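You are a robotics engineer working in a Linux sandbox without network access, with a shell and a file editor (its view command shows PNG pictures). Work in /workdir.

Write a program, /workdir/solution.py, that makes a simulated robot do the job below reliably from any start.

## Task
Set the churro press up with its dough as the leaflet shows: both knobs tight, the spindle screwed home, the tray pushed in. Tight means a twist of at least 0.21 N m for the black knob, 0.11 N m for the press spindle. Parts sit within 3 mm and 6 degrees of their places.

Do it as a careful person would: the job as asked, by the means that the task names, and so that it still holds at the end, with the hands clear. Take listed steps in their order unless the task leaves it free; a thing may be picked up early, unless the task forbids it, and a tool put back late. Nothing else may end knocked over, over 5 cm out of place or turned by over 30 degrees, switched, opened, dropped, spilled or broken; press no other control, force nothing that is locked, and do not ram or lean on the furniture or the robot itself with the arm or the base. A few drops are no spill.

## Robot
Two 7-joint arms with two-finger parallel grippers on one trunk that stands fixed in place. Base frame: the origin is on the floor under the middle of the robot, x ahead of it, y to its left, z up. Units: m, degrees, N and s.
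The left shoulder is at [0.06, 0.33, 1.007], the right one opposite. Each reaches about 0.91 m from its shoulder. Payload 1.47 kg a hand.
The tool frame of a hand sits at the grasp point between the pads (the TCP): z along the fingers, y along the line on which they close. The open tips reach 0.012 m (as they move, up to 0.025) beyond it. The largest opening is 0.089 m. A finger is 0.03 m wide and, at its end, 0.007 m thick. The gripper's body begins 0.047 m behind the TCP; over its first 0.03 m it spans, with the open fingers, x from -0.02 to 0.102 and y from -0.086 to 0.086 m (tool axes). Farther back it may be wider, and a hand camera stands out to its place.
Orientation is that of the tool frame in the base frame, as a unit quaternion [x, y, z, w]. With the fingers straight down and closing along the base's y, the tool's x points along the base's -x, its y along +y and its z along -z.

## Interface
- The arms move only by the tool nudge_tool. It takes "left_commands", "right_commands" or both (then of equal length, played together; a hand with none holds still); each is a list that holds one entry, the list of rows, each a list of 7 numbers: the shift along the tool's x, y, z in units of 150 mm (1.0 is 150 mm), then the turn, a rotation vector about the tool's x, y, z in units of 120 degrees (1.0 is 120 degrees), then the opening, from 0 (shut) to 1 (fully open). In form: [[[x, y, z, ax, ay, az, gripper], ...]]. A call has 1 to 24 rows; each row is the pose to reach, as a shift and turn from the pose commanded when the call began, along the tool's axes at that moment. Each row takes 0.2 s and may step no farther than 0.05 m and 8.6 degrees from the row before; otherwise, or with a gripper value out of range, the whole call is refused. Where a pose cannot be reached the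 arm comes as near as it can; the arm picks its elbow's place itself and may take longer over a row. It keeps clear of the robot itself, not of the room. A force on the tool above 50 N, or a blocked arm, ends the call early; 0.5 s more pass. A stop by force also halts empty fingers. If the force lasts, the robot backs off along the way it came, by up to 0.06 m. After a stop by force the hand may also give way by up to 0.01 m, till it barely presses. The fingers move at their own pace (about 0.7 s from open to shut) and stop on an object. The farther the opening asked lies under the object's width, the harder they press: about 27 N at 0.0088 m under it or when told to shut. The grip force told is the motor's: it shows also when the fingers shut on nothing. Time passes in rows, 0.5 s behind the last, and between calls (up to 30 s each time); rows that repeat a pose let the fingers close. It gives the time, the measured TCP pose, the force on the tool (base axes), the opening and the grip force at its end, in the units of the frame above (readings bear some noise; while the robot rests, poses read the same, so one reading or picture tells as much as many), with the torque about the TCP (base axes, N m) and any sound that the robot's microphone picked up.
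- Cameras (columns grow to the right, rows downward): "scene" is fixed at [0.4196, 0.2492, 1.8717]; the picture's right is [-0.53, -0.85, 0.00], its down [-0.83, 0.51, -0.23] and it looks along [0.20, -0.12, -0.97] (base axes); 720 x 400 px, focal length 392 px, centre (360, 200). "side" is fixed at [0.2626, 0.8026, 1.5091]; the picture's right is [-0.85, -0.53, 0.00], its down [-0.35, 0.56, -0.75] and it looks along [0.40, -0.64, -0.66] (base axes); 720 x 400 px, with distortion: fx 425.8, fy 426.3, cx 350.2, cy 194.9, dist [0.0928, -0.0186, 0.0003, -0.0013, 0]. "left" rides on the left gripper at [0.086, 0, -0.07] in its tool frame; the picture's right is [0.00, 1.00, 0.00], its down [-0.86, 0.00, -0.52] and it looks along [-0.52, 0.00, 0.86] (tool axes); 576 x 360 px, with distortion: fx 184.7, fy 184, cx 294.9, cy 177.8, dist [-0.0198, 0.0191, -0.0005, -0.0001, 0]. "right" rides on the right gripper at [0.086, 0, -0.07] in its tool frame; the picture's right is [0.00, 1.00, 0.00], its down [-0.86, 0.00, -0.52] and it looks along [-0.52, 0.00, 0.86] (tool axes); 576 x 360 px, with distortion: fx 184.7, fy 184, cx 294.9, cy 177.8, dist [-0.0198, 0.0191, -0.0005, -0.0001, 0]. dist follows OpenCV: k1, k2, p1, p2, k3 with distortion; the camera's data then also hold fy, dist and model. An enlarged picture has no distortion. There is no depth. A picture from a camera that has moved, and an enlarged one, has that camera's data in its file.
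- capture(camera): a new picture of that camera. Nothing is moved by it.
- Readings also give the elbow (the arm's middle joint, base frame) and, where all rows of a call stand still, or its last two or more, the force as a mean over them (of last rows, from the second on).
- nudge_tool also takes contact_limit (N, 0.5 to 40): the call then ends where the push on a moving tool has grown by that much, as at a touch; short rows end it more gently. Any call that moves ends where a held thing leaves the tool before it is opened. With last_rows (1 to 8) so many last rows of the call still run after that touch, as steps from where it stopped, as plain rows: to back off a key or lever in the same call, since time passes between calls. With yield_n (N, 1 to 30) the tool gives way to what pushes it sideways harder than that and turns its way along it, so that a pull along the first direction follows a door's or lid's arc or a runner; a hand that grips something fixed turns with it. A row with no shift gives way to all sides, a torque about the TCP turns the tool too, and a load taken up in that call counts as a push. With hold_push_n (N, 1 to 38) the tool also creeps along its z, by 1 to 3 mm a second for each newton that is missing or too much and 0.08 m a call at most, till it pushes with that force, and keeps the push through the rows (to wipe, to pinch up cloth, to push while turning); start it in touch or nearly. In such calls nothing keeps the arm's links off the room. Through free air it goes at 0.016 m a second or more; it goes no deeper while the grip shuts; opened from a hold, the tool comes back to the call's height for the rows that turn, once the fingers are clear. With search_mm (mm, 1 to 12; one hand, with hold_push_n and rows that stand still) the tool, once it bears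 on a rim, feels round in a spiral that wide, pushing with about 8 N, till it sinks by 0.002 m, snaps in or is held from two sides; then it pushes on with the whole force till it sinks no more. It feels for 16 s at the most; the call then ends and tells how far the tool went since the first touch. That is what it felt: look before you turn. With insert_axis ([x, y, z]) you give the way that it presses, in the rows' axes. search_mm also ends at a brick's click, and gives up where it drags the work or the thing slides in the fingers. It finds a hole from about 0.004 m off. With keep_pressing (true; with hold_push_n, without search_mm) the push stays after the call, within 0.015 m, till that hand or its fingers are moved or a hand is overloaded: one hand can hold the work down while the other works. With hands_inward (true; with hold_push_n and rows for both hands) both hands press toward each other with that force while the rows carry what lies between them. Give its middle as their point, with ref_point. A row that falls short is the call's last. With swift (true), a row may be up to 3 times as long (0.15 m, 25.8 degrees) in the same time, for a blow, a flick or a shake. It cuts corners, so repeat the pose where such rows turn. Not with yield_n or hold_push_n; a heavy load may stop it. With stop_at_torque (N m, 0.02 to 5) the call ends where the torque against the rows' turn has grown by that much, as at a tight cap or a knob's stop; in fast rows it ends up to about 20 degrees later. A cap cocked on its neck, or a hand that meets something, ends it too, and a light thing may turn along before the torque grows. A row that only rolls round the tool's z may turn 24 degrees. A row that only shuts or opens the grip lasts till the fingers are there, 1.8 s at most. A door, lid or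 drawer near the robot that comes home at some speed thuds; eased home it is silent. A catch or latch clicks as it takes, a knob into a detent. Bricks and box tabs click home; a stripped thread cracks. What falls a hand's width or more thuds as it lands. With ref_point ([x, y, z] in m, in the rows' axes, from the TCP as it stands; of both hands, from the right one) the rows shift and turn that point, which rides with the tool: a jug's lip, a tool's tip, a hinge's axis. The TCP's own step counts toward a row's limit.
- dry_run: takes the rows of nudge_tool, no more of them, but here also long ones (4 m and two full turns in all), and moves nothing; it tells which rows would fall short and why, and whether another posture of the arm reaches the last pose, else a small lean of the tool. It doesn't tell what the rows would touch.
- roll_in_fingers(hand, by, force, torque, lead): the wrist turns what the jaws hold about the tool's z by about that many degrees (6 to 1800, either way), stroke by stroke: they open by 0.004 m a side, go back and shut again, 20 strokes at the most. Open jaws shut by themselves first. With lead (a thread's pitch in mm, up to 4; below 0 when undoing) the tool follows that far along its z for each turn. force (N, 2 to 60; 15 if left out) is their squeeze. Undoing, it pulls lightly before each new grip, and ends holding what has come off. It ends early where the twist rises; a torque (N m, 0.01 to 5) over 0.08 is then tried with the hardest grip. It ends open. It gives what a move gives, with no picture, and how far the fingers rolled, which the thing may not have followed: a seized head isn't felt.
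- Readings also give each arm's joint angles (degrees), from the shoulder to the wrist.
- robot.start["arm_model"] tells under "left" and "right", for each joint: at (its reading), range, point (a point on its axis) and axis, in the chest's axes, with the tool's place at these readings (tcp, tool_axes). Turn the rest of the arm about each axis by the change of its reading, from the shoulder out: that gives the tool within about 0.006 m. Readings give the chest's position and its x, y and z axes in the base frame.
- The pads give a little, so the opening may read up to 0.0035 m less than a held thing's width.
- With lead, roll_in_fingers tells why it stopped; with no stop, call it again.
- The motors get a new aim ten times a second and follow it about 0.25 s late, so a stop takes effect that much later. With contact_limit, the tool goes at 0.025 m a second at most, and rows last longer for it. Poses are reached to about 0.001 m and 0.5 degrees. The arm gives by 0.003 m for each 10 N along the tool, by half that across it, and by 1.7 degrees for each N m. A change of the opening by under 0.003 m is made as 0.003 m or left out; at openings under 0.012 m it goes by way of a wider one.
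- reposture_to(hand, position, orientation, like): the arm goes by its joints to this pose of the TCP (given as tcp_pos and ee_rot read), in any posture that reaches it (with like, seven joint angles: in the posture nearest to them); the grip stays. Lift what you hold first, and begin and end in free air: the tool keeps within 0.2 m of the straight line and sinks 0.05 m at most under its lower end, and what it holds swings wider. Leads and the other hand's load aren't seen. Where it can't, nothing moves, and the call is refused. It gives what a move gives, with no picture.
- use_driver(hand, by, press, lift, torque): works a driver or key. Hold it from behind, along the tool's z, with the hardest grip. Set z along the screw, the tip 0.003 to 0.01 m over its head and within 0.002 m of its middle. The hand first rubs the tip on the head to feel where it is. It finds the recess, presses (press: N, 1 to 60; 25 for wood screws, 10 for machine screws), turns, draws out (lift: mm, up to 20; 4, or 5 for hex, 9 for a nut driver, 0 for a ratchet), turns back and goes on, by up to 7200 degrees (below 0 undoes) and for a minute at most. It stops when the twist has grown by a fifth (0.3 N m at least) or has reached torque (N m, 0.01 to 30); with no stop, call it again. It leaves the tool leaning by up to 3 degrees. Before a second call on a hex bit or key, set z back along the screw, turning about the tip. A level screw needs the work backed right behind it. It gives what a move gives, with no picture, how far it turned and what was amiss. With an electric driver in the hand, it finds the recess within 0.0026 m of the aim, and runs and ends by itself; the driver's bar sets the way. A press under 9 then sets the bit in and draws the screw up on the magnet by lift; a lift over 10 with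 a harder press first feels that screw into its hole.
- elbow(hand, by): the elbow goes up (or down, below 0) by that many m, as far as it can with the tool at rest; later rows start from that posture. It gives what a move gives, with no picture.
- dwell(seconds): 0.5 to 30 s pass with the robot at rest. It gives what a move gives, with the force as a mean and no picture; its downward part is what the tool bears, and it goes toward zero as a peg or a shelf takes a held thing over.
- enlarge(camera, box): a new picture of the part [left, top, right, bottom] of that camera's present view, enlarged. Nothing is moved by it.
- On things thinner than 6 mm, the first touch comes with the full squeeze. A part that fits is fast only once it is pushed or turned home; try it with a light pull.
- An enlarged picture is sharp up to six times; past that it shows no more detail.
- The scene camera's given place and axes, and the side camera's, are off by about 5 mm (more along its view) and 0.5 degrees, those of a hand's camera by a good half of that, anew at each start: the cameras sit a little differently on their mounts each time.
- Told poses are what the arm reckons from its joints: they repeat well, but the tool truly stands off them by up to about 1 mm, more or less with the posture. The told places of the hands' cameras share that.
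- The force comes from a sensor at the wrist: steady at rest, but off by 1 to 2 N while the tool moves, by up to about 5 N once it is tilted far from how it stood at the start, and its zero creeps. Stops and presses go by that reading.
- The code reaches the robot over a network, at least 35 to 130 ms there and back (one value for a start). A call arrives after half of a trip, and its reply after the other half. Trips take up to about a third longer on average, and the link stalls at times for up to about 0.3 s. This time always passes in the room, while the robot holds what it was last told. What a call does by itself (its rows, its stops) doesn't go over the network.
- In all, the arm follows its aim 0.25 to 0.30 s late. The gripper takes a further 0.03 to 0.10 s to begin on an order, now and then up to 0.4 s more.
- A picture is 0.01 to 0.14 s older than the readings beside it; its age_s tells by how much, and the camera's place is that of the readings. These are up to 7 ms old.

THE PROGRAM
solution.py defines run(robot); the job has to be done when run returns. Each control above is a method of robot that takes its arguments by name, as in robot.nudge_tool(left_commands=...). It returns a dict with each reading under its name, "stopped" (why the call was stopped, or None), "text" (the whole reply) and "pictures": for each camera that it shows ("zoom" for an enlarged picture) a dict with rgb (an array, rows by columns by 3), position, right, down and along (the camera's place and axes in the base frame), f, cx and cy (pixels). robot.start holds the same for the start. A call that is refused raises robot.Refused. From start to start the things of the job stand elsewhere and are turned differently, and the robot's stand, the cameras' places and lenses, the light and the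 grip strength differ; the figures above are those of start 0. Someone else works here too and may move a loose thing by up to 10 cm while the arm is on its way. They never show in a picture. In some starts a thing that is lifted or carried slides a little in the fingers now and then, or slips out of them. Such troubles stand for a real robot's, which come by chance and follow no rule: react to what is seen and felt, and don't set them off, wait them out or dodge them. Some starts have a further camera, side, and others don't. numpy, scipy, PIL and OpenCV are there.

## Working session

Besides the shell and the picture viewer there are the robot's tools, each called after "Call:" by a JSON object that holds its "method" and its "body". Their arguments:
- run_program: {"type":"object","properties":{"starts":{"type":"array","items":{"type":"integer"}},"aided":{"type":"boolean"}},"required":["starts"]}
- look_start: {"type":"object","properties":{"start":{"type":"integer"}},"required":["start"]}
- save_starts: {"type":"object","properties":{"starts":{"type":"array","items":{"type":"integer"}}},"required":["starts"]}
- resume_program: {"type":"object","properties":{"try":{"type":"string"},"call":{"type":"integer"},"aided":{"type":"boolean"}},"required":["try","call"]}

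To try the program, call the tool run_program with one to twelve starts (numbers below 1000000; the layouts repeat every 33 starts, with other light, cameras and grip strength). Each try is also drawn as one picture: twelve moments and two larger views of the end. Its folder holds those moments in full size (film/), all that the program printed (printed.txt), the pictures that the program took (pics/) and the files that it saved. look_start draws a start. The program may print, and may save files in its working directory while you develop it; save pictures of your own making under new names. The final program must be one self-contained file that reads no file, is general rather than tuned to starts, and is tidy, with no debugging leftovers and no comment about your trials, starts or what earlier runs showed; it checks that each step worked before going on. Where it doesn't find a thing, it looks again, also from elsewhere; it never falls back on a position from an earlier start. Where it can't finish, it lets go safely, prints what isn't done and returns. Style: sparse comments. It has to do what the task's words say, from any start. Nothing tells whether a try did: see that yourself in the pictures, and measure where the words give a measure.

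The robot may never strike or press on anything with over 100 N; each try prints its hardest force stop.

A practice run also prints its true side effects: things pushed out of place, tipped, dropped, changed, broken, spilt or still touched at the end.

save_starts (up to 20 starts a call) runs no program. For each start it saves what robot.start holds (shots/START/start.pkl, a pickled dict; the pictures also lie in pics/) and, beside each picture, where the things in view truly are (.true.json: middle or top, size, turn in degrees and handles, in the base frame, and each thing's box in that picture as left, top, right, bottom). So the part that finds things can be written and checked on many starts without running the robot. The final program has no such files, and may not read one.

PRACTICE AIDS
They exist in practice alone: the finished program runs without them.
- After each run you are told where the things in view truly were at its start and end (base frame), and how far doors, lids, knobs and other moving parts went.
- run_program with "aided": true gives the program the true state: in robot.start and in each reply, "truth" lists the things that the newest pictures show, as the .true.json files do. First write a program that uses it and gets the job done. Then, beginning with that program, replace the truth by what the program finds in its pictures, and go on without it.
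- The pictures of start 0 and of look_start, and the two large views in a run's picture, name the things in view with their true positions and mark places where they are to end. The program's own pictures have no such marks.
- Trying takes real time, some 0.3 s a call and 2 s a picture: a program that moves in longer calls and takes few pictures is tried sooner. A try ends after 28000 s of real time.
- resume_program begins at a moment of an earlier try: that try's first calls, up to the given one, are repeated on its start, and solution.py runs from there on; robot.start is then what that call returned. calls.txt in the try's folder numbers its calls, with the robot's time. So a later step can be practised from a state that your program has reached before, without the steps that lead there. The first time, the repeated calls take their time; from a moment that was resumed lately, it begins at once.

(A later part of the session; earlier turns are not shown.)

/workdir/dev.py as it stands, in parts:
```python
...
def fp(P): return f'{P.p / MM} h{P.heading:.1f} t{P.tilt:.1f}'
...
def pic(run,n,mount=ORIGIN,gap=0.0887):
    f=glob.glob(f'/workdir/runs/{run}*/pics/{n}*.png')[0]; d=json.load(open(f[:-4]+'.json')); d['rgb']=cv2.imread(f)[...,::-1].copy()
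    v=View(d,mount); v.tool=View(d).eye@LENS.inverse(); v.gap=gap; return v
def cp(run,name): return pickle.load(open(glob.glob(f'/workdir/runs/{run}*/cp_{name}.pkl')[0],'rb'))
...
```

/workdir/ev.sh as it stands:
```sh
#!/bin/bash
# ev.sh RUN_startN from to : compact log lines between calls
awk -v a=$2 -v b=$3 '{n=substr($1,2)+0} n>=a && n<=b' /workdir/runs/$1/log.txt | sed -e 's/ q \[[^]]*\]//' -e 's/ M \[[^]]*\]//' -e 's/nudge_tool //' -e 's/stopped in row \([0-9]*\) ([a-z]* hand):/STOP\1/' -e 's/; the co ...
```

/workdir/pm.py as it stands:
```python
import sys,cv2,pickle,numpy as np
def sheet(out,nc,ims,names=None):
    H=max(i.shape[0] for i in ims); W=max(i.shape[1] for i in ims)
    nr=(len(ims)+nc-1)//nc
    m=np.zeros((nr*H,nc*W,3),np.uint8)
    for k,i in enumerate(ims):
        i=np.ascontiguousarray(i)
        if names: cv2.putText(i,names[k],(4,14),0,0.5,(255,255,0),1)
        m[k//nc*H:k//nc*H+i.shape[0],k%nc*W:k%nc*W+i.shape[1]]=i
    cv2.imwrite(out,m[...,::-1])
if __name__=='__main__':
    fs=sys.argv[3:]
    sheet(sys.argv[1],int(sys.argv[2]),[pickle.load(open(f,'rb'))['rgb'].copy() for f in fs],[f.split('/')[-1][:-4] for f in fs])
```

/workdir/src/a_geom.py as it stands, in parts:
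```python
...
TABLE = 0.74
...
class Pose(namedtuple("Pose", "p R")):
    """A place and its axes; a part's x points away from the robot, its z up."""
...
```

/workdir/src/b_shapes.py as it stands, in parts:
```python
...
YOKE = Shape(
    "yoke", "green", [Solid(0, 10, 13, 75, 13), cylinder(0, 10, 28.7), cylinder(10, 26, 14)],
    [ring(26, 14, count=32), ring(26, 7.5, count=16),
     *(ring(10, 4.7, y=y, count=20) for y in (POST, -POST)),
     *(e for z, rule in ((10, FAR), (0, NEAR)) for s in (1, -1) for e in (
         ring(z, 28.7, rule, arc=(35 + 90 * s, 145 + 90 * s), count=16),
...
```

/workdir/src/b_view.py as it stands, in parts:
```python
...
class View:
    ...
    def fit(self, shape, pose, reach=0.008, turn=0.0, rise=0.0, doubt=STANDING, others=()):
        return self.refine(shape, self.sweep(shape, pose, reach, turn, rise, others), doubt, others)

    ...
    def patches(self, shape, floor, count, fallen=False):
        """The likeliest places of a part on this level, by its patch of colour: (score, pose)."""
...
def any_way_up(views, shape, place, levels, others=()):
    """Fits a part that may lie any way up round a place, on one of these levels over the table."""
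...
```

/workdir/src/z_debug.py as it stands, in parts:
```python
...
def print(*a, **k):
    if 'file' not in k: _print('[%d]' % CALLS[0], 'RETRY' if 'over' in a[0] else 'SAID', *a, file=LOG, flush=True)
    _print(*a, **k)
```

```bash
cd /workdir && ./ev.sh 031_start17 228 242 110 | grep -v FIT; ls runs/031_start17/pics/*.png | tail -9 | xargs -n1 basename | tr '\n' ' '; cat > t16.py <<'E'
from dev import *
c=cp('031_start17','5'); mount=Pose(*c['hands'][1][0])
n=sorted(glob.glob('runs/031_start17/pics/*.png'))[-8:]
ims=[]
for f in n:
    v=pic('031_start17',os.path.basename(f)[:3],mount,0.038)
    for sc,po in v.patches(YOKE,TABLE,6,True):
        g=any_way_up([v],YOKE,po.p,[.003,0]); h=v.fit(YOKE,po,.022,6,doubt=(20,20,4,0,0,20))
        print(f[-12:-9],round(sc,2),fp(po),'any',round(g.match,2),fp(g.pose),'fit',round(h.match,2))
E
python3 t16.py
```

```text
[228] r [ 767.3 -238.8 801. ] F [ 0.1 -0.1 0.2] gap 43.5 0.1 
[228] T [0.768,-0.239,0.753] -62.0 0 [0.74,0.766]
[229] r [ 766.3 -240.5 780. ] F [-0.2 0. 0.2] gap 43.5 0.1 cl5 
[231] r [ 766.9 -241. 780.4] F [-0.4 0.5 0.4] gap 27.6 27.8 
[232] r [ 766.8 -240.8 815.6] F [-0.1 -0.1 -3.5] gap 27.6 27.8 
[232] T [0.768,-0.239,0.788] -62.0 0 [0.775,0.801]
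[234] r [ 766.5 -240.8 894.3] F [ 0.6 0.1 -0.2] gap 0.0 22.5 STOP4 the held thing left the tool
[234] T [0.767,-0.241,0.753] -65.0 0 [0.74,0.766]
[234] RETRY Starting this step over: the right hand did not get there (STOP4 the held thing left the tool
[235] r [ 766.7 -240.7 893.9] F [ 0. -0.1 0.1] gap 37.9 0.1 
[236] r [ 766.2 -240.5 934.2] F [-0.2 -0.3 0.3] gap 37.9 0.1 
[237] r [ 766.1 -241.4 1060. ] F [-0.1 0.1 0.1] gap 37.9 0.0 
[238] reposture_to r [ 667.5 -253.3 1009.7] F [-0.1 -0.2 0. ] gap 37.9 0.0 
[240] reposture_to r [ 583.8 -177.4 1010.1] F [-0.2 -0.1 0.1] gap 37.9 0.0 
[242] reposture_to r [ 534.2 -51.9 1009.7] F [-0.3 0.1 0.2] gap 37.9 0.0 
269_zoom.png 275_zoom.png 277_zoom.png 280_zoom.png 282_zoom.png 284_zoom.png 286_zoom.png 288_zoom.png 291_zoom.png 275 0.76 [ 768. -242.  740.] h24.0 t0.0 any 1.0 [ 767.64 -241.93  740.08] h25.0 t0.3 fit 1.0
277 0.76 [ 768. -242.  740.] h24.0 t0.0 any 0.97 [ 767.88 -241.85  740.35] h25.1 t0.2 fit 0.97
277 0.5 [634. 104. 740.] h-54.0 t0.0 any 0.28 [648.77  60.   744.19] h83.4 t0.1 fit 0.25
277 0.36 [736. 130. 740.] h-6.0 t0.0 any 0.23 [725.46  85.3  740.07] h110.4 t0.2 fit 0.32
280 0.48 [ 764. -236.  740.] h24.0 t0.0 any 0.94 [ 767.13 -240.65  741.97] h25.2 t0.4 fit 0.94
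280 0.45 [624. 210. 740.] h-72.0 t0.0 any 0.31 [647.17 167.64 743.85] h70.1 t0.3 fit 0.22
280 0.43 [694.  86. 740.] h-66.0 t0.0 any 0.26 [649.51  67.85 742.62] h92.4 t0.2 fit 0.32
280 0.36 [590. 110. 740.] h-0.0 t0.0 any 0.31 [632.86  70.42 743.25] h90.5 t0.4 fit 0.24
282 0.77 [ 766. -242.  740.] h24.0 t0.0 any 0.98 [ 767.4  -241.91  740.25] h25.0 t0.1 fit 0.98
284 0.75 [ 768. -242.  740.] h24.0 t0.0 any 0.99 [ 767.77 -242.09  740.36] h25.0 t0.3 fit 0.99
288 0.64 [598. 118. 740.] h12.0 t0.0 any 0.17 [584.68 126.72 743.83] h4.6 t0.3 fit 0.2
288 0.48 [ 760. -230.  740.] h24.0 t0.0 any 0.98 [ 765.95 -240.64  742.84] h25.2 t0.3 fit 0.97
291 0.55 [730. 158. 740.] h-0.0 t0.0 any 0.41 [728.86 127.76 741.91] h3.5 t0.2 fit 0.44
291 0.38 [612. 160. 740.] h66.0 t0.0 any 0.37 [631.55 205.08 742.62] h58.6 t0.5 fit 0.34
291 0.28 [682. 252. 740.] h18.0 t0.0 any 0.35 [638.65 205.79 743.29] h9.5 t0.9 fit 0.38
```

```bash
cd /workdir && ./ev.sh 031_start10 232 290 120 | grep -v "FIT\|0.568,-0.181" | head -70
```

```text
[232] reposture_to r [ 522.2 -207.7 1010.6] F [-0.3 -0.2 0.1] gap 49.9 0.1 
[232] T [0.618,-0.184,0.751] -90.0 0 [0.74,0.763]
[234] r [ 522.2 -207.7 1010.4] F [-0.2 -0.3 0.1] gap 43.9 0.1 
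[235] r [ 612.6 -183.4 999.8] F [-0.4 -0.1 0.1] gap 43.9 0.2 
[236] r [ 614. -182. 810.1] F [ 0. -0.2 0.1] gap 43.9 0.1 
[238] r [ 613.5 -182.9 795.7] F [-0.3 0. 0.2] gap 43.9 0.1 
[239] r [ 613.9 -182.4 774. ] F [-0.4 -0.3 1. ] gap 43.9 0.0 cl5 STOP7 
[239] RETRY Starting this step over: the fingers met something on the way to the knob.
[240] r [ 613.9 -182.5 854.1] F [-0.2 -0.2 -0.1] gap 43.9 0.1 
[241] r [ 612.5 -182.7 1059.7] F [-0.1 -0.2 0. ] gap 43.9 0.0 
[242] reposture_to r [ 521.9 -208.6 1009.8] F [-0.1 0. -0.2] gap 43.9 0.1 
[244] r [ 522.2 -208.5 1010.1] F [-0.2 -0.1 0. ] gap 43.9 0.1 
[245] r [ 614.1 -182.7 999.5] F [-0.4 0.1 -0.1] gap 43.9 0.1 
[246] r [ 614.6 -181.4 810.6] F [-0.3 -0.1 0.1] gap 43.9 0.1 
[248] r [ 613.1 -183.6 795.8] F [-0.2 0.1 -0.2] gap 43.9 0.1 
[249] r [ 613.2 -182.7 773.5] F [-0.2 0.1 0.9] gap 43.9 0.3 cl5 STOP7 
[249] RETRY Starting this step over: the fingers met something on the way to the knob.
[250] r [ 613.2 -182.8 853.4] F [-0.2 -0.1 -0.1] gap 43.9 0.0 
[251] r [ 612.9 -182.3 1060.1] F [-0.1 0. -0.1] gap 43.9 0.1 
[252] reposture_to r [ 523.6 -207.7 1009.8] F [-0.2 -0.1 -0.1] gap 43.9 0.0 
[254] reposture_to r [ 470.3 -87.3 1010.4] F [ 0. -0.1 -0.2] gap 43.9 0.1 
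[256] reposture_to r [ 368.2 -248.8 1010. ] F [-0.2 0. 0. ] gap 43.9 0.1 
[258] reposture_to r [ 536. -338.6 1010. ] F [-0.3 0.1 -0.1] gap 43.9 0.1 
[259] LEAD 0.66 [ 622.23 -182.55 739.05] h-0.4 t8.1
[260] r [ 536. -338.6 1010. ] F [-0.4 0. -0.3] gap 43.9 0.1 
[261] r [ 615.1 -182.1 1000.8] F [-0.4 -0.1 -0.2] gap 43.9 0.2 
[262] r [ 614. -182.6 810.1] F [-0.4 0.1 -0.2] gap 43.9 0.0 
[264] r [ 613. -183.2 795.1] F [-0.4 -0.1 -0.1] gap 43.9 0.0 
[265] r [ 614.3 -182.3 774.2] F [-0.6 -0.2 0.4] gap 43.9 0.2 cl5 STOP7 
[265] RETRY Starting this step over: the fingers met something on the way to the knob.
[266] r [ 613.4 -182. 853.8] F [-0.2 0. -0.3] gap 43.9 0.1 
[267] r [ 614.5 -182.6 1060.1] F [-0.4 -0.1 -0.2] gap 43.9 0.1 
[268] reposture_to r [ 523.3 -208.3 1009.8] F [-0.4 -0.3 -0.1] gap 43.9 0.0 
[270] reposture_to r [ 471.9 -88.8 1009.9] F [0. 0. 0.1] gap 43.9 0.0 
[272] reposture_to r [ 369.7 -249.5 1010.3] F [-0.1 -0.1 0.1] gap 43.9 0.1 
[274] reposture_to r [ 538.1 -340.2 1009.9] F [-0.2 0. 0.1] gap 43.9 0.0 
[275] LEAD 0.63 [ 622.16 -182.34 738.87] h0.3 t8.1
[276] r [ 538. -340.2 1010. ] F [-0.1 0.1 -0.2] gap 43.9 0.0 
[277] r [ 614.5 -182.4 999.8] F [-0.3 -0.2 0. ] gap 43.9 0.0 
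[278] r [ 613.7 -182.1 809.7] F [-0.1 0. -0.3] gap 43.9 0.1 
[280] r [ 613.2 -183. 796.3] F [-0.2 0. -0.1] gap 43.9 0.0 
[281] r [ 613.5 -182.5 773.6] F [-0.4 -0.3 0.7] gap 43.9 0.1 cl5 STOP7 
[281] RETRY Starting this step over: the fingers met something on the way to the knob.
[282] r [ 613.6 -182.6 853.6] F [-0.1 -0.1 -0.4] gap 43.9 0.0 
[283] r [ 613.6 -182. 1060.3] F [ 0. 0.1 -0.3] gap 43.9 0.1 
[284] reposture_to r [ 523.4 -207.9 1010. ] F [ 0. 0.3 -0.1] gap 43.9 0.1 
[286] reposture_to r [ 472.1 -88.4 1010.1] F [-0.1 0. 0. ] gap 43.9 0.1 
[288] reposture_to r [ 369.1 -249.6 1009.7] F [-0.2 0.2 -0.2] gap 43.9 0.1 
[290] reposture_to r [ 538.2 -340.1 1009.7] F [-0.2 0.2 -0.1] gap 43.9 0.2 
```

```bash
cd /workdir && ls && wc -l src/*.py && cat build.py && cat full.py && cat src/d_job.py
```

```text
base0.py
build.py
dev.py
e1.py
e10.py
e11.py
e12.py
e13.py
e14.py
e15.py
e16.py
e2.py
e3.py
e4.py
e5.py
e6.py
e7.py
e8.py
e9.py
ev.sh
exp1.py
fm.py
fm2.py
full.py
k0.py
lg.sh
mont.py
pics
pm.py
runs
shots
sm.sh
solution.py
src
src_028
src_029
start0
t1.py
t1.txt
t10.py
t11.py
t12.py
t13.py
t14.py
t15.py
t16.py
t2.py
t3.py
t4.py
t5.py
t6.py
t7.py
t8.py
t9.py
v0.py
  126 src/a_geom.py
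  184 src/b_shapes.py
  259 src/b_view.py
  181 src/c_arm.py
  709 src/d_job.py
   84 src/z_debug.py
 1543 total
import sys,base64,pickle,glob
# build.py [exp.py [run_dir checkpoint]]
s=''.join(open(f'/workdir/src/{f}.py').read().rstrip('\n')+'\n\n\n' for f in('a_geom','b_shapes','b_view','c_arm','d_job')).rstrip('\n')+'\n'
if len(sys.argv)>1:
    r=''
    if len(sys.argv)>2:
        d=glob.glob(f'/workdir/runs/{sys.argv[2]}*')[0]; b=open(f'{d}/cp_{sys.argv[3]}.pkl','rb').read(); r=base64.b64encode(b).decode(); print(d,'call',pickle.loads(b)['call'])
    s+=open('/workdir/src/z_debug.py').read()+f'RESUME={r!r}\n'+open(sys.argv[1]).read()
open('/workdir/solution.py','w').write(s); compile(s,'s','exec')
def run(robot):
    job=make_job(robot)
    try:
        for i,(name,step) in enumerate(job.steps()):
            if i<FIRST: continue
            log('STEP',i,name,job.left.state.get('clock'),job.right.state.get('clock')); job.persist(step); checkpoint(job,str(i))
        for h in (job.left,job.right): job.park(h)
        log('DONE')
    except Exception: log(traceback.format_exc())
FIRST=0
# ---------------------------------------------------------------- the job

# In mm: where the pads' lowest corners go on the part (height, aside), the part's thickness there, and the
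# openings to come down with, to hold with and to let go with. The leans are in order of preference.
Grip = namedtuple("Grip", "height aside thick wide shut loose leans")
GRIPS = {
    DIE: Grip(22.5, 0, 43, 58, 0, 52, (38, 42, 46)),
    SEAL: Grip(0.7, 25, 5, 18, 0, 13, (38, 42, 46)),
    BARREL: Grip(72, 0, 51, 66, 0, 60, (35, 40, 30, 45)),
    DOUGH: Grip(41, 0, 36, 56, 35, 48, (35, 40, 30, 45)),
    PISTON: Grip(13.5, 0, 16, 32, 0, 22, (30, 35, 25, 40, 45)),
    YOKE: Grip(11.5, 0, 28, 44, 0, 38, (35, 40, 30, 45, 50)),
    KNOB: Grip(2, 0, 30, 44, 0, 38, (42, 46, 38, 50, 34, 54, 30, 58)),
    SPINDLE: Grip(78, 0, 45, 62, 0, 55, (30, 35, 25, 40, 45)),
    TRAY: Grip(4.5, 73.7, 3, 24, 0, 14, (30, 35, 25, 40)),
}
# The height of a part's foot over the stand's, in mm: where it enters, where it is let go, where it then sits.
Levels = namedtuple("Levels", "entry release seat")
LEVELS = {
    DIE: Levels(70, 54, 54), SEAL: Levels(88, 87, 75), BARREL: Levels(88, 80, 80), DOUGH: Levels(180, 144, 88),
    PISTON: Levels(180, 169.5, 146), YOKE: Levels(200, 180.5, 180.5), KNOB: Levels(200, 198, 198),
    SPINDLE: Levels(206, 203, 203), TRAY: Levels(20, 14, 14),
}
# In mm the pitch, the foot's height when home and the pads' height on the part; in degrees the thread's length
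# and the hand's stroke; the twist to reach.
Thread = namedtuple("Thread", "pitch home pads length stroke tight")
THREADS = {KNOB: Thread(1.25, 190.5, 5, 2160, 60, 0.3), SPINDLE: Thread(6.0, 178, 80, 1440, 90, 0.17)}
# What a hand holds, the tool's poses since it took it, and its thickness.
Load = namedtuple("Load", "thing way thick")
# A fallen part's tilt afterwards, how good the grip is, the tool's pose, the thickness, the lean to set it down with.
Turn = namedtuple("Turn", "tilt worth pick thick lean")
CRUISE = TABLE + 0.23


def tool_on(pose, grip, heading, lean, side=1):
    """The tool's pose for this grip on a part that stands upright."""
    corner = upright(pose.p, heading).at(0, side * grip.aside * MM, grip.height * MM).p
    return grip_pose(corner, heading, lean, grip.thick * MM)


def pinches(shape, pose):
    """Where the pads can meet on a fallen part, round its waist or by its ends.

    Each is a point, the line of closing, the thickness there, and two rows of spots that both need the pads on them.
    """
    body, axis = shape.solids[0], pose.R[:, 2]
    level = np.cross(axis, UP if 3 < pose.tilt < 177 else ahead(0))
    level /= np.linalg.norm(level)
    length, spread = (body.high - body.low) * MM, (0.5 * body.long if shape.period else 2) * MM

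    def spots(along, across):
        return np.linspace(-1, 1, 7)[:, None] * along + np.array([across, -across])[:, None]

    for spin, share in itertools.product(range(0, 360, 15), (0, 0.3, -0.3) if length > 0.03 else (0,)):
        line = turned(axis * spin) @ level
        yield (pose.world(shape.waist) + share * length * axis, line, 2 * body.long * MM,
               spots(axis * min(length / 2, 0.007), np.cross(axis, line) * spread))
    for side in (1, -1) if shape.height < 0.04 else ():
        yield pose.at(z=shape.height / 2).p, axis * side, shape.height, spots(UP * 0.005, level * 0.003)


def turning_grips(shape, pose):
    """Ways to take a fallen part and to pitch it to a tilt at which it rests, or so near that it tips there."""
    leans = np.arange(-35, 61, 2.5)
    ends = [leaning(0, lean) for lean in leans]
    aside, bite = np.mgrid[-12:13:2, -2:15:2].reshape(2, -1) * MM
    for point, line, thick, spots in pinches(shape, pose):
        if abs(line[2]) > 0.55:
            continue
        forward = np.cross(UP, line) / math.hypot(*line[:2])
        offsets = np.c_[aside, 0 * aside, tip_reach(thick) - bite]
        for lean in leans[::2]:
            R = turned(line * lean) @ np.column_stack([forward, line, np.cross(forward, line)])
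            held, inside = R.T @ pose.R, offsets[:, None, None] + spots @ R
            cover = ((abs(inside[..., 0]) < 0.015) & (inside[..., 2] < tip_reach(thick))).mean(2).min(1)
            cover *= point[2] - offsets @ R[2] - hand_depth(R, thick) > TABLE + 0.0007
            tilts = np.degrees(np.arccos(np.clip([end[2] @ held[:, 2] for end in ends], -1, 1)))
            tilts = tilts if 180 in shape.rests else np.minimum(tilts, 180 - tilts)
            for tilt, short in itertools.product(shape.rests, (0, 10, 20)):
                misses = abs(tilts - tilt - short) + 0.001 * abs(leans - 20)
                i = misses.argmin()
                if misses[i] > 2 or tilt > pose.tilt + 30 or short and not 0 < tilt < pose.tilt - 60:
                    continue
                fall = (hand_depth(ends[i], thick) - shape.depth(ends[i] @ held)
                        - (R.T @ (point - pose.p) - offsets) @ ends[i][2])
                worth = (0.008 * cover - np.maximum(fall + 0.001, 0) - 0.05 * np.hypot(aside, bite - 0.008)
                         - ((cover < 0.4) | (fall > 0.003)))
                if worth.max() > -0.5:
                    cost = 1e-4 * short + 0.008 * abs(line[2]) + 0.1 * np.linalg.norm(point - pose.world(shape.waist))
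                    yield Turn(tilt, worth.max() - cost - 2e-5 * abs(lean - 10),
                               Pose(point - R @ offsets[worth.argmax()], R), thick, leans[i])


class Thing:
    """A loose thing with its pose on the table, or a fitted part with its seat in the stand's frame."""

    def __init__(self, shape, floor=0):
        self.shape = shape
        self.floor = self.first_floor = TABLE + floor * MM
        self.pose = self.seat = self.stood = None
        self.turned = 0.0
        self.trust = 2  # attempts left that count on finding it upright


class Job:
    def __init__(self, robot):
        self.robot = robot
        self.left, self.right = Hand(robot, "left"), Hand(robot, "right")
        self.stand, self.block, self.dish = Thing(STAND), Thing(BLOCK), Thing(DISH)
        self.die, self.seal, self.barrel = Thing(DIE, 14), Thing(SEAL), Thing(BARREL)
        self.dough, self.piston, self.yoke = Thing(DOUGH, 4), Thing(PISTON), Thing(YOKE)
        self.knobs, self.spindle, self.tray = [Thing(KNOB), Thing(KNOB)], Thing(SPINDLE, 4), Thing(TRAY)
        self.things = [self.stand, self.block, self.dish, self.die, self.seal, self.barrel, self.dough,
                       self.piston, self.yoke, *self.knobs, self.spindle, self.tray]

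    def scenery(self, but=()):
        return [(t.shape, self.stand.pose @ t.seat if t.seat else t.pose)
                for t in self.things if (t.pose or t.seat) and t not in but]

    def fitted(self, stand, but=None):
        return [(t.shape, stand @ t.seat) for t in self.things if t.seat and t is not but]

    @property
    def headroom(self):
        """A height over the table at which the empty hand passes over everything."""
        return 0.35 if self.spindle.seat else 0.27

    # ------------------------------------------------------------ finding

    def locate(self, view, thing):
        """Updates a loose thing's pose if the picture shows it."""
        shape, found = thing.shape, []
        rivals = [pose for other, pose in self.scenery(but=[thing]) if other.colour == shape.colour]
        for score, pose in view.patches(shape, thing.floor, 4):
            if score > 0.4 and all(apart(pose.p, rival.p) > 0.025 for rival in rivals):
                large = shape.size > 0.1
                fit = view.fit(shape, pose, 0.022 if large else 0.008, 6 if large else 45, doubt=(20, 20, 4, 0, 0, 20),
                               others=self.fitted(pose) if thing is self.stand else ())
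                if fit.match > max(0.5, 1.2 - score):
                    found.append((score + fit.match - (2 * apart(pose.p, thing.pose.p) if thing.pose else 0), fit.pose))
        if found:
            pose = max(found, key=lambda item: item[0])[1]
            thing.pose = upright([*pose.p[:2], thing.floor], pose.heading)
        return bool(found)

    def hover(self, hand, place, back=0.1, aside=0.0):
        """Takes the hand high over a place, or as near as it gets."""
        over = upright([*place[:2], TABLE + self.headroom], hand.facing(place))
        for back in np.arange(min(back, apart(place, hand.chain.shoulder) - 0.31), 0.5, 0.02):
            goal = Pose(over.at(-back, aside).p, leaning(over.heading, 35))
            if hand.chain.slack(goal) > 0.05:
                break
        self.take_turn(hand)
        with contextlib.suppress(Retry):
            hand.travel(goal)

    def look_down(self, hand, place, size, *offset):
        self.hover(hand, place, *offset)
        return hand.look(place, size)

    def look_over(self, hand, place):
        """Tells which loose things stand round a place."""
        view = self.look_down(hand, np.r_[place[:2], TABLE], 0.34)
        return [t for t in self.things if not t.seat and t.trust >= 0 and self.locate(view, t)]

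    def places(self, hand, thing, count):
        """Where to look for a thing: where it was last, then over the hand's side of the table."""
        side = 1 if hand is self.left else -1
        usual = ((0.68, 0.25), (0.62, 0.1), (0.7, 0.4), (0.84, 0.3), (0.54, 0.4), (0.52, 0.15), (0.82, 0.0))
        return ([thing.pose.p] if thing.pose else []) + [np.array([x, 0.1 + side * y, TABLE]) for x, y in usual[:count]]

    def find(self, hand, thing):
        """Tells whether the thing is to be seen standing."""
        return any(thing in self.look_over(hand, place)
                   and (apart(place, thing.pose.p) < 0.1 or thing in self.look_over(hand, thing.pose.p))
                   for place in self.places(hand, thing, 3))

    def search(self, hand, thing):
        """The pose of a part that may lie anywhere and any way up."""
        shape, known = thing.shape, self.scenery(but=[thing])
        tried = [pose.p for other, pose in known if other not in (STAND, BLOCK, DISH, TRAY)]
        for place in self.places(hand, thing, 7):
            view, leads = self.look_down(hand, np.r_[place[:2], TABLE], 0.36), []
            for score, pose in view.patches(shape, TABLE, 6, fallen=True):
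                fit = any_way_up([view], shape, pose.p, [0.003, thing.first_floor - TABLE], known)
                leads.append((score + fit.match, fit.pose.world(shape.waist)))
            for score, waist in sorted(leads, key=lambda lead: -lead[0]):
                if score > 0.95 and all(apart(waist, other) > 0.025 for other in tried):
                    tried.append(waist)
                    views = [self.look_down(hand, waist, 0.18, *offset)
                             for offset in ((0.12, 0.13), (0.26, 0), (0.12, -0.13))]
                    fit = any_way_up(views, shape, waist, [0, 0.005, 0.013, 0.03], known)
                    waist = fit.pose.world(shape.waist)
                    paint = max(view.painted(shape.colour, waist, shape.size / 4) for view in views)
                    if fit.match > 0.52 and (paint > 0.25 or shape in (BARREL, SEAL)):
                        return fit.pose
        raise Failed(f"the {shape.name} is nowhere to be seen")

    def take_turn(self, hand):
        """Parks the other hand and lifts this one clear of everything."""
        self.park(self.right if hand is self.left else self.left)
        self.rise(hand)

    @staticmethod
    def rise(hand):
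        if hand.pose.p[2] < TABLE + 0.08:
            hand.go(hand.pose.raised(0.08), step=0.02)
        if hand.pose.p[2] < TABLE + 0.26:
            hand.move(hand.perch(hand.pose))

    def park(self, hand):
        goal = Pose(np.array([0.47, 0.5 if hand is self.left else -0.42, TABLE + 0.32]), leaning(0, 25))
        if np.linalg.norm(hand.pose.p - goal.p) > 0.02:
            self.rise(hand)
            hand.travel(goal)

    def calibrate(self, hand):
        """Finds how the hand's camera is mounted, from several views of the stand."""
        hand.mount = ORIGIN
        if not self.find(hand, self.stand):
            raise Retry("the stand is not to be seen")
        stand, views = self.stand.pose, []
        hole = stand.at(z=SHELF * MM).p
        for swing, least in ((0, 31), (-40, 25), (0, 52), (40, 40)):
            for lean in range(least, 60, 3):
                eye = Pose(hole, leaning(hand.facing(hole) + swing, lean) @ LENS.R).at(z=-0.03 - self.headroom)
                goal = eye @ LENS.inverse()
                if hand.chain.slack(goal) > 0.03:
                    break
            hand.go(goal)
            views.append(hand.look(hole, 0.22))
        fits = [view.fit(STAND, stand, 0.018, 3, 0.009, FREE, self.fitted(stand)) for view in views]
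        for _ in range(2):
            mount, stand, _ = solve_mount(views, fits)
            for i, view in enumerate(views):
                true = View(view.picture, mount, view.tool, view.gap)
                fit = true.fit(STAND, stand, 0.004, doubt=FREE, others=self.fitted(stand))
                fits[i] = Fit(view.eye @ true.eye.inverse() @ fit.pose, fit.match)
        hand.mount, hand.stand, error = solve_mount(views, fits)
        if error > 0.8 or min(fit.match for fit in fits) < 0.55:
            raise Retry("the views of the stand disagree")

    def sight_stand(self, hand, others=()):
        """Measures the stand afresh, if enough of it shows from where the hand is."""
        view = hand.look(hand.stand.at(-0.01, 0, SHELF * MM).p, 0.21)
< truncated lines 328-497 >
....look(pose.raised(shape.height * 0.8).p, shape.width * 1.3 + 2 * reach).fit(shape, pose, reach, 5)
        if fit.match < 0.5:
            raise Retry(f"the {shape.name} is not where it was")
        return upright([*fit.pose.p[:2], pose.p[2]], fit.pose.heading)

    def sight_held(self, hand, shape, held, others=()):
        """Measures how the part sits in the fingers; if it has slid, then downward."""
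        if not hand.holds(hand.load.thick):
            raise Retry(f"the {shape.name} has left the fingers")
        pose, shape = hand.pose @ held, SQUEEZED_DOUGH if shape is DOUGH else shape
        view = hand.look(pose.at(z=shape.height * 0.8).p, shape.width * 1.3 + 0.016)

        def fitted(start):
            fit = view.level(shape, start, -np.arange(0, 0.02, 0.004), (1, 1, 5, 0, 1.5, 2), others)
            slid = abs(fit.pose.p[2] - start.p[2]) > 0.0025
            return fit if slid else view.refine(shape, start, (2, 2, 0, 0, 0.3, 2), others)

        fit = fitted(pose)
        if fit.match < 0.75:
            fit = best(fit, fitted(view.sweep(shape, pose, 0.006, 6, 0, others)))
        if fit.match < 0.4:
            raise Retry(f"the {shape.name} is not in the fingers as it was")
        return hand.pose.inverse() @ fit.pose

    # ------------------------------------------------------------ placing

    def carry(self, hand, thing, seat, held, heading):
        """Lifts a part and carries it high over its seat."""
        hand.bear(hand.pose.raised(0.035), 0.01)
        held = self.sight_held(hand, thing.shape, held)
        hand.bear(hand.pose.raised(CRUISE - (hand.pose @ held).p[2]), 0.025)
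        hand.bear(upright([*(hand.stand @ seat).p[:2], CRUISE], heading) @ held.inverse(), 0.025)

    def insert(self, hand, thing, seat, held, heading):
        """Lines the part up over its seat and lowers it; where it meets a rim, it tries again."""
        shape, levels = thing.shape, LEVELS[thing.shape]

        def foot(height):
            return upright((hand.stand @ seat).p, heading).raised(height * MM - seat.p[2])

        unslid = held
        for _ in range(3):
            for height in (levels.entry + 14, levels.entry + 7):
                held = self.sight_held(hand, shape, held)
                self.sight_stand(hand, [(shape, hand.pose @ held)])
                hand.go(foot(height) @ held.inverse(), step=0.02)
            hand.settle(held.p, foot(levels.entry + 2.5).p)
            hand.move(hand.pose.raised(foot(levels.release - 3).p[2] - hand.pose.world(unslid.p)[2]),
                      step=0.003, contact_limit=5)
            missing = hand.pose.world(held.p)[2] - foot(levels.release).p[2]
            if self.start_thread(hand, hand.pose.world(held.p)) if shape in THREADS else missing < 0.003:
                return
            hand.go(hand.pose.raised(0.018 + foot(levels.entry).p[2] - hand.pose.world(held.p)[2]), step=0.005)
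        raise Retry(f"the {shape.name} does not go into its place")

    @staticmethod
    def start_thread(hand, axis):
        """Gives a part its first turn; tells whether it then holds against a light pull."""
        hand.swing(axis, -30, -UP * 0.3 * MM, hand.opening)
        before = hand.pose
        holds = hand.move(before.raised(0.006), step=0.002, contact_limit=4) and hand.gap > 0.01
        if holds:
            hand.move(before, step=0.002)
            hand.load.thing.turned = 30.0
        return holds

    def sight_fitted(self, hand, thing, seat):
        """Where a part sits on the stand, in the stand's frame."""
        shape = thing.shape
        stand = self.sight_stand(hand, [(shape, hand.stand @ seat)] if not thing.seat else ())
        pose, others = stand @ seat, [(STAND, stand)] + self.fitted(stand, but=thing)
        view = hand.look(pose.at(z=shape.height).p, shape.width * 1.3 + 0.016)
        heights = [0] if shape is TRAY else np.arange(-0.004, 0.013, 0.004)
        swept = view.sweep(shape, pose, 0.005 if shape is DOUGH else 0.003, 30 * (shape in THREADS), 0, others)
        fit = best(*(view.level(shape, start, heights, (2, 2, 5, 0.5, 0.5, 10), others) for start in (pose, swept)))
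        return Fit(stand.inverse() @ fit.pose, fit.match)

    @staticmethod
    def let_go(hand):
        grip = GRIPS[hand.load.thing.shape]
        hand.set_gap(hand.load.thick + (grip.loose - grip.thick) * MM)
        hand.load = None
        hand.go(hand.pose.raised(0.04), step=0.02)

    def seated(self, hand, thing, seat):
        """Tells whether a part is seen to sit in its place, and notes just where."""
        fit = self.sight_fitted(hand, thing, seat)
        if (fit.match > 0.55 and abs(fit.pose.p[2] - seat.p[2]) < 0.006
                and apart(fit.pose.p, seat.p) < (0.005 if thing is self.dough else 0.003)):
            thing.seat = upright([*fit.pose.p[:2], seat.p[2]], fit.pose.heading)
        return bool(thing.seat)

    def fit_part(self, hand, thing, x=0.0, y=0.0):
        """Puts a part in its place on the stand, unless it has slipped into it already."""
        seat = upright([x, y, LEVELS[thing.shape].seat * MM])
        if not hand.stand:
            self.calibrate(hand)
        if thing.trust < 0 and thing.pose and apart(thing.pose.p, hand.stand.p) < 0.13:
            self.hover(hand, (hand.stand @ seat).p, 0.03 if thing is not self.tray else 0.12)
            if self.seated(hand, thing, seat):
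                return
        held, heading = self.take(hand, thing, seat)
        if thing is self.tray:
            self.slide_in(hand, seat, held)
        else:
            self.carry(hand, thing, seat, held, heading)
            self.insert(hand, thing, seat, held, heading)
        self.let_go(hand)
        hand.set_gap(max(hand.opening, 0.05))
        thing.pose, thing.trust = hand.stand @ seat, -1
        if not self.seated(hand, thing, seat):
            raise Retry(f"the {thing.shape.name} is not seen in its place")

    def slide_in(self, hand, seat, held):
        """Sets the tray down between the rails, a little short of the backstop, and pushes it in."""
        def tool(x, y, z):
            return hand.stand.at(x, y, z) @ held.inverse()

        hand.bear(hand.pose.raised(0.04), 0.01)
        held = self.sight_held(hand, TRAY, held)
        for y in (hand.stand.local(hand.pose.world(held.p))[1], 0):
            hand.bear(tool(-0.124, y, 0.04), 0.02)
        held = self.sight_held(hand, TRAY, held)
        hand.bear(tool(-0.124, 0, 0.027), 0.01)
        hand.move(tool(seat.p[0] - 0.02, 0, 0.027), step=0.005, contact_limit=4)
        held = self.sight_held(hand, TRAY, held, [(STAND, hand.stand)])
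        self.sight_stand(hand, [(TRAY, hand.pose @ held)])
        hand.settle(held.p, hand.stand.at(seat.p[0] - 0.02, 0, 0.023).p)
        hand.move(hand.pose.raised(-0.014), step=0.003, contact_limit=3)
        for _ in range(3):
            hand.move(hand.pose.moved(hand.stand.R @ [0.002, 0, 0.001]))
            hand.move(hand.pose.moved(hand.stand.R @ [0.024, 0, 0]), step=0.002, contact_limit=3.5)
            if hand.stand.local(hand.pose.world(held.p))[0] > seat.p[0] - 0.0025:
                return
        raise Retry("the tray sticks short of the backstop")

    def centre_dough(self, hand):
        """The dough drops the last stretch and may land off the middle; the barrel's wall eases it back."""
        grip = GRIPS[BARREL]
        for _ in range(2):
            off = self.dough.seat.p * [1, 1, 0]
            if np.linalg.norm(off) < 0.0022:
                return
            if not hand.stand:
                self.calibrate(hand)
            pose, away = hand.stand @ self.barrel.seat, -hand.stand.R @ off / np.linalg.norm(off)
            lean, _, _, heading = self.plan(hand, self.barrel, pose)
            tool = tool_on(pose, grip, heading, lean)
            self.take_turn(hand)
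            hand.set_gap(grip.loose * MM)
            hand.travel(hand.perch(tool))
            self.lower(hand, tool)
            hand.set_gap(0)
            middle = hand.pose.moved((hand.stand.p - pose.p) * [1, 1, 0])
            way = [middle.raised(0.0015), middle.moved(0.0025 * away + 0.0015 * UP), middle.raised(0.0015), middle]
            hand.play([(pose, 0) for pose in way for _ in range(4)])
            hand.set_gap(grip.loose * MM)
            hand.go(hand.pose.raised(0.06), step=0.02)
            for thing in (self.barrel, self.dough):
                self.seated(hand, thing, upright(thing.seat.p * UP))

    # ------------------------------------------------------------ screwing

    def screw(self, hand, thing):
        """Runs a part down its thread, stroke by stroke, and tightens it."""
        shape, thread = thing.shape, THREADS[thing.shape]
        grip = GRIPS[shape]._replace(height=thread.pads)
        self.take_turn(hand)
        if not hand.stand:
            self.calibrate(hand)

        def height():
            return (thread.home + thread.pitch * max(0.0, thread.length - thing.turned) / 360) * MM

        def tool(heading):
            return tool_on(upright([*axis[:2], hand.stand.p[2] + height()]), grip, heading, lean)

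        axis = (hand.stand @ thing.seat).p
        first, middle, last = (hand.facing(axis) + side * thread.stroke / 2 for side in (1, 0, -1))
        for lean in range(30, 58, 2):
            if min(map(hand.chain.slack, (tool(first).raised(0.03), tool(last), tool(middle).raised(0.06)))) > 0.025:
                break
        hand.set_gap(grip.wide * MM)
        if apart(hand.pose.p, axis) > 0.02:
            hand.go(tool(middle).raised(0.06).moved(-0.1 * ahead(middle)))
        hand.go(tool(middle).raised(0.06))
        pose = self.sight_thread(hand, thing, height())
        pose = hand.stand @ pose
        axis = pose.p
        goal = tool(first - (first - pose.heading) % shape.period)
        hand.go(goal.raised(0.03))
        if hand.move(goal, step=0.005, contact_limit=5):
            raise Retry(f"the fingers met something on the way to the {shape.name}")
        zero, probes, firm = hand.twist(axis, 4), 0, 0
        while firm < 2:
            before, rest = hand.heading, thread.length - thing.turned
            room = wrapped(before - last)
            if room < 2:
                turn = wrapped(first - before)
                hand.swing(axis, turn, tool(first).p - hand.pose.swung(UP * turn, axis).p, grip.loose * MM)
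                zero = hand.twist(axis, 4) if rest < 200 else zero
                continue
            feeling = rest < 45 or probes > 0
            turn = min(room, 4 if feeling else rest - 40)
            stopped = hand.swing(axis, -turn, -UP * thread.pitch * MM * turn / 360, 0, 7.8,
                                 **({} if feeling else {"stop_at_torque": 0.2}))
            thing.turned += wrapped(before - hand.heading)
            probes = 4 if stopped else probes - 1
            if feeling:
                twist = hand.twist(axis, 3) - zero
                firm = firm + 1 if twist > thread.tight else 0
            if not hand.holds(grip.thick * MM) or rest < -200:
                thing.turned = min(thing.turned, thread.length - 45)
                raise Retry(f"the {shape.name} does not follow the fingers")
        hand.set_gap(grip.loose * MM)
        hand.go(hand.pose.raised(0.03), step=0.015)
        hand.go(tool(middle).raised(0.06))
        fit = self.sight_thread(hand, thing, thread.home * MM)
        if thing.turned < thread.length - 120:
            raise Retry(f"the {shape.name} stops short of home")
        thing.seat = upright([*thing.seat.p[:2], thread.home * MM], fit.heading)
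        hand.go(hand.pose.moved(-0.1 * ahead(middle)))

    def sight_thread(self, hand, thing, height):
        """Where a part is on its thread; if clearly higher than thought, its turns are counted anew."""
        thread = THREADS[thing.shape]
        fit = self.sight_fitted(hand, thing, upright([*thing.seat.p[:2], height]))
        if fit.match < 0.4:
            raise Retry(f"the {thing.shape.name} is not to be seen on its thread")
        if fit.match > 0.7 and fit.pose.p[2] > height + 0.0055:
            thing.turned = max(0.0, thread.length - 360 * (fit.pose.p[2] / MM - thread.home) / thread.pitch)
        return fit.pose

    # ------------------------------------------------------------ the whole

    def steps(self):
        """The leaflet's steps, each as a name and a function."""
        left, right, step = self.left, self.right, functools.partial
        for thing in (self.die, self.seal, self.barrel):
            yield f"fit the {thing.shape.name}", step(self.fit_part, left, thing)
        yield "put the dough in", step(self.fit_part, right, self.dough)
        yield "centre the dough", step(self.centre_dough, left)
        yield "put the piston in", step(self.fit_part, left, self.piston)
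        yield "fit the yoke", step(self.fit_part, right, self.yoke)
        for knob, side, y in zip(self.knobs, ("left", "right"), (POST, -POST)):
            yield f"put the {side} knob on", step(self.fit_part, right, knob, y=y * MM)
        for knob, side in zip(self.knobs, ("left", "right")):
            yield f"tighten the {side} knob", step(self.screw, left, knob)
        yield "put the spindle in", lambda: self.fit_part(left, self.spindle, *self.yoke.seat.p[:2])
        yield "screw the spindle home", step(self.screw, left, self.spindle)
        yield "push the tray in", step(self.fit_part, right, self.tray, x=BACKSTOP * MM)

    def put_back(self, hand):
        """Empties a hand: what it still holds goes back the way it came."""
        if hand.load:
            thing, way, thick = hand.load
            for pose in way[:0:-1]:
                if hand.holds(thick):
                    hand.move(pose, step=0.025)
            if hand.holds(thick):
                hand.move(way[0].raised(-0.002), step=0.004, contact_limit=3)
            else:
                thing.pose, thing.trust = upright([*hand.pose.p[:2], TABLE]), -1
            self.let_go(hand)
        elif hand.squeeze > 0.8:
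            hand.set_gap(hand.gap + 0.01)

    def persist(self, step):
        for _ in range(7):
            try:
                for hand in (self.left, self.right):
                    self.put_back(hand)
                return step()
            except (Retry, self.robot.Refused) as trouble:
                print(f"Starting this step over: {trouble}.")
        raise Failed("seven attempts went wrong")

    def stand_clear(self):
        for action, hand in itertools.product((self.put_back, self.park), (self.left, self.right)):
            with contextlib.suppress(Retry, self.robot.Refused):
                action(hand)


def run(robot):
    job = Job(robot)
    steps = list(job.steps())
    try:
        while steps:
            job.persist(steps[0][1])
            steps.pop(0)
        print("The churro press is set up.")
    except Failed as reason:
        print(f"Stopping: {reason}. Not done: {'; '.join(name for name, _ in steps)}.")
    finally:
        job.stand_clear()
```

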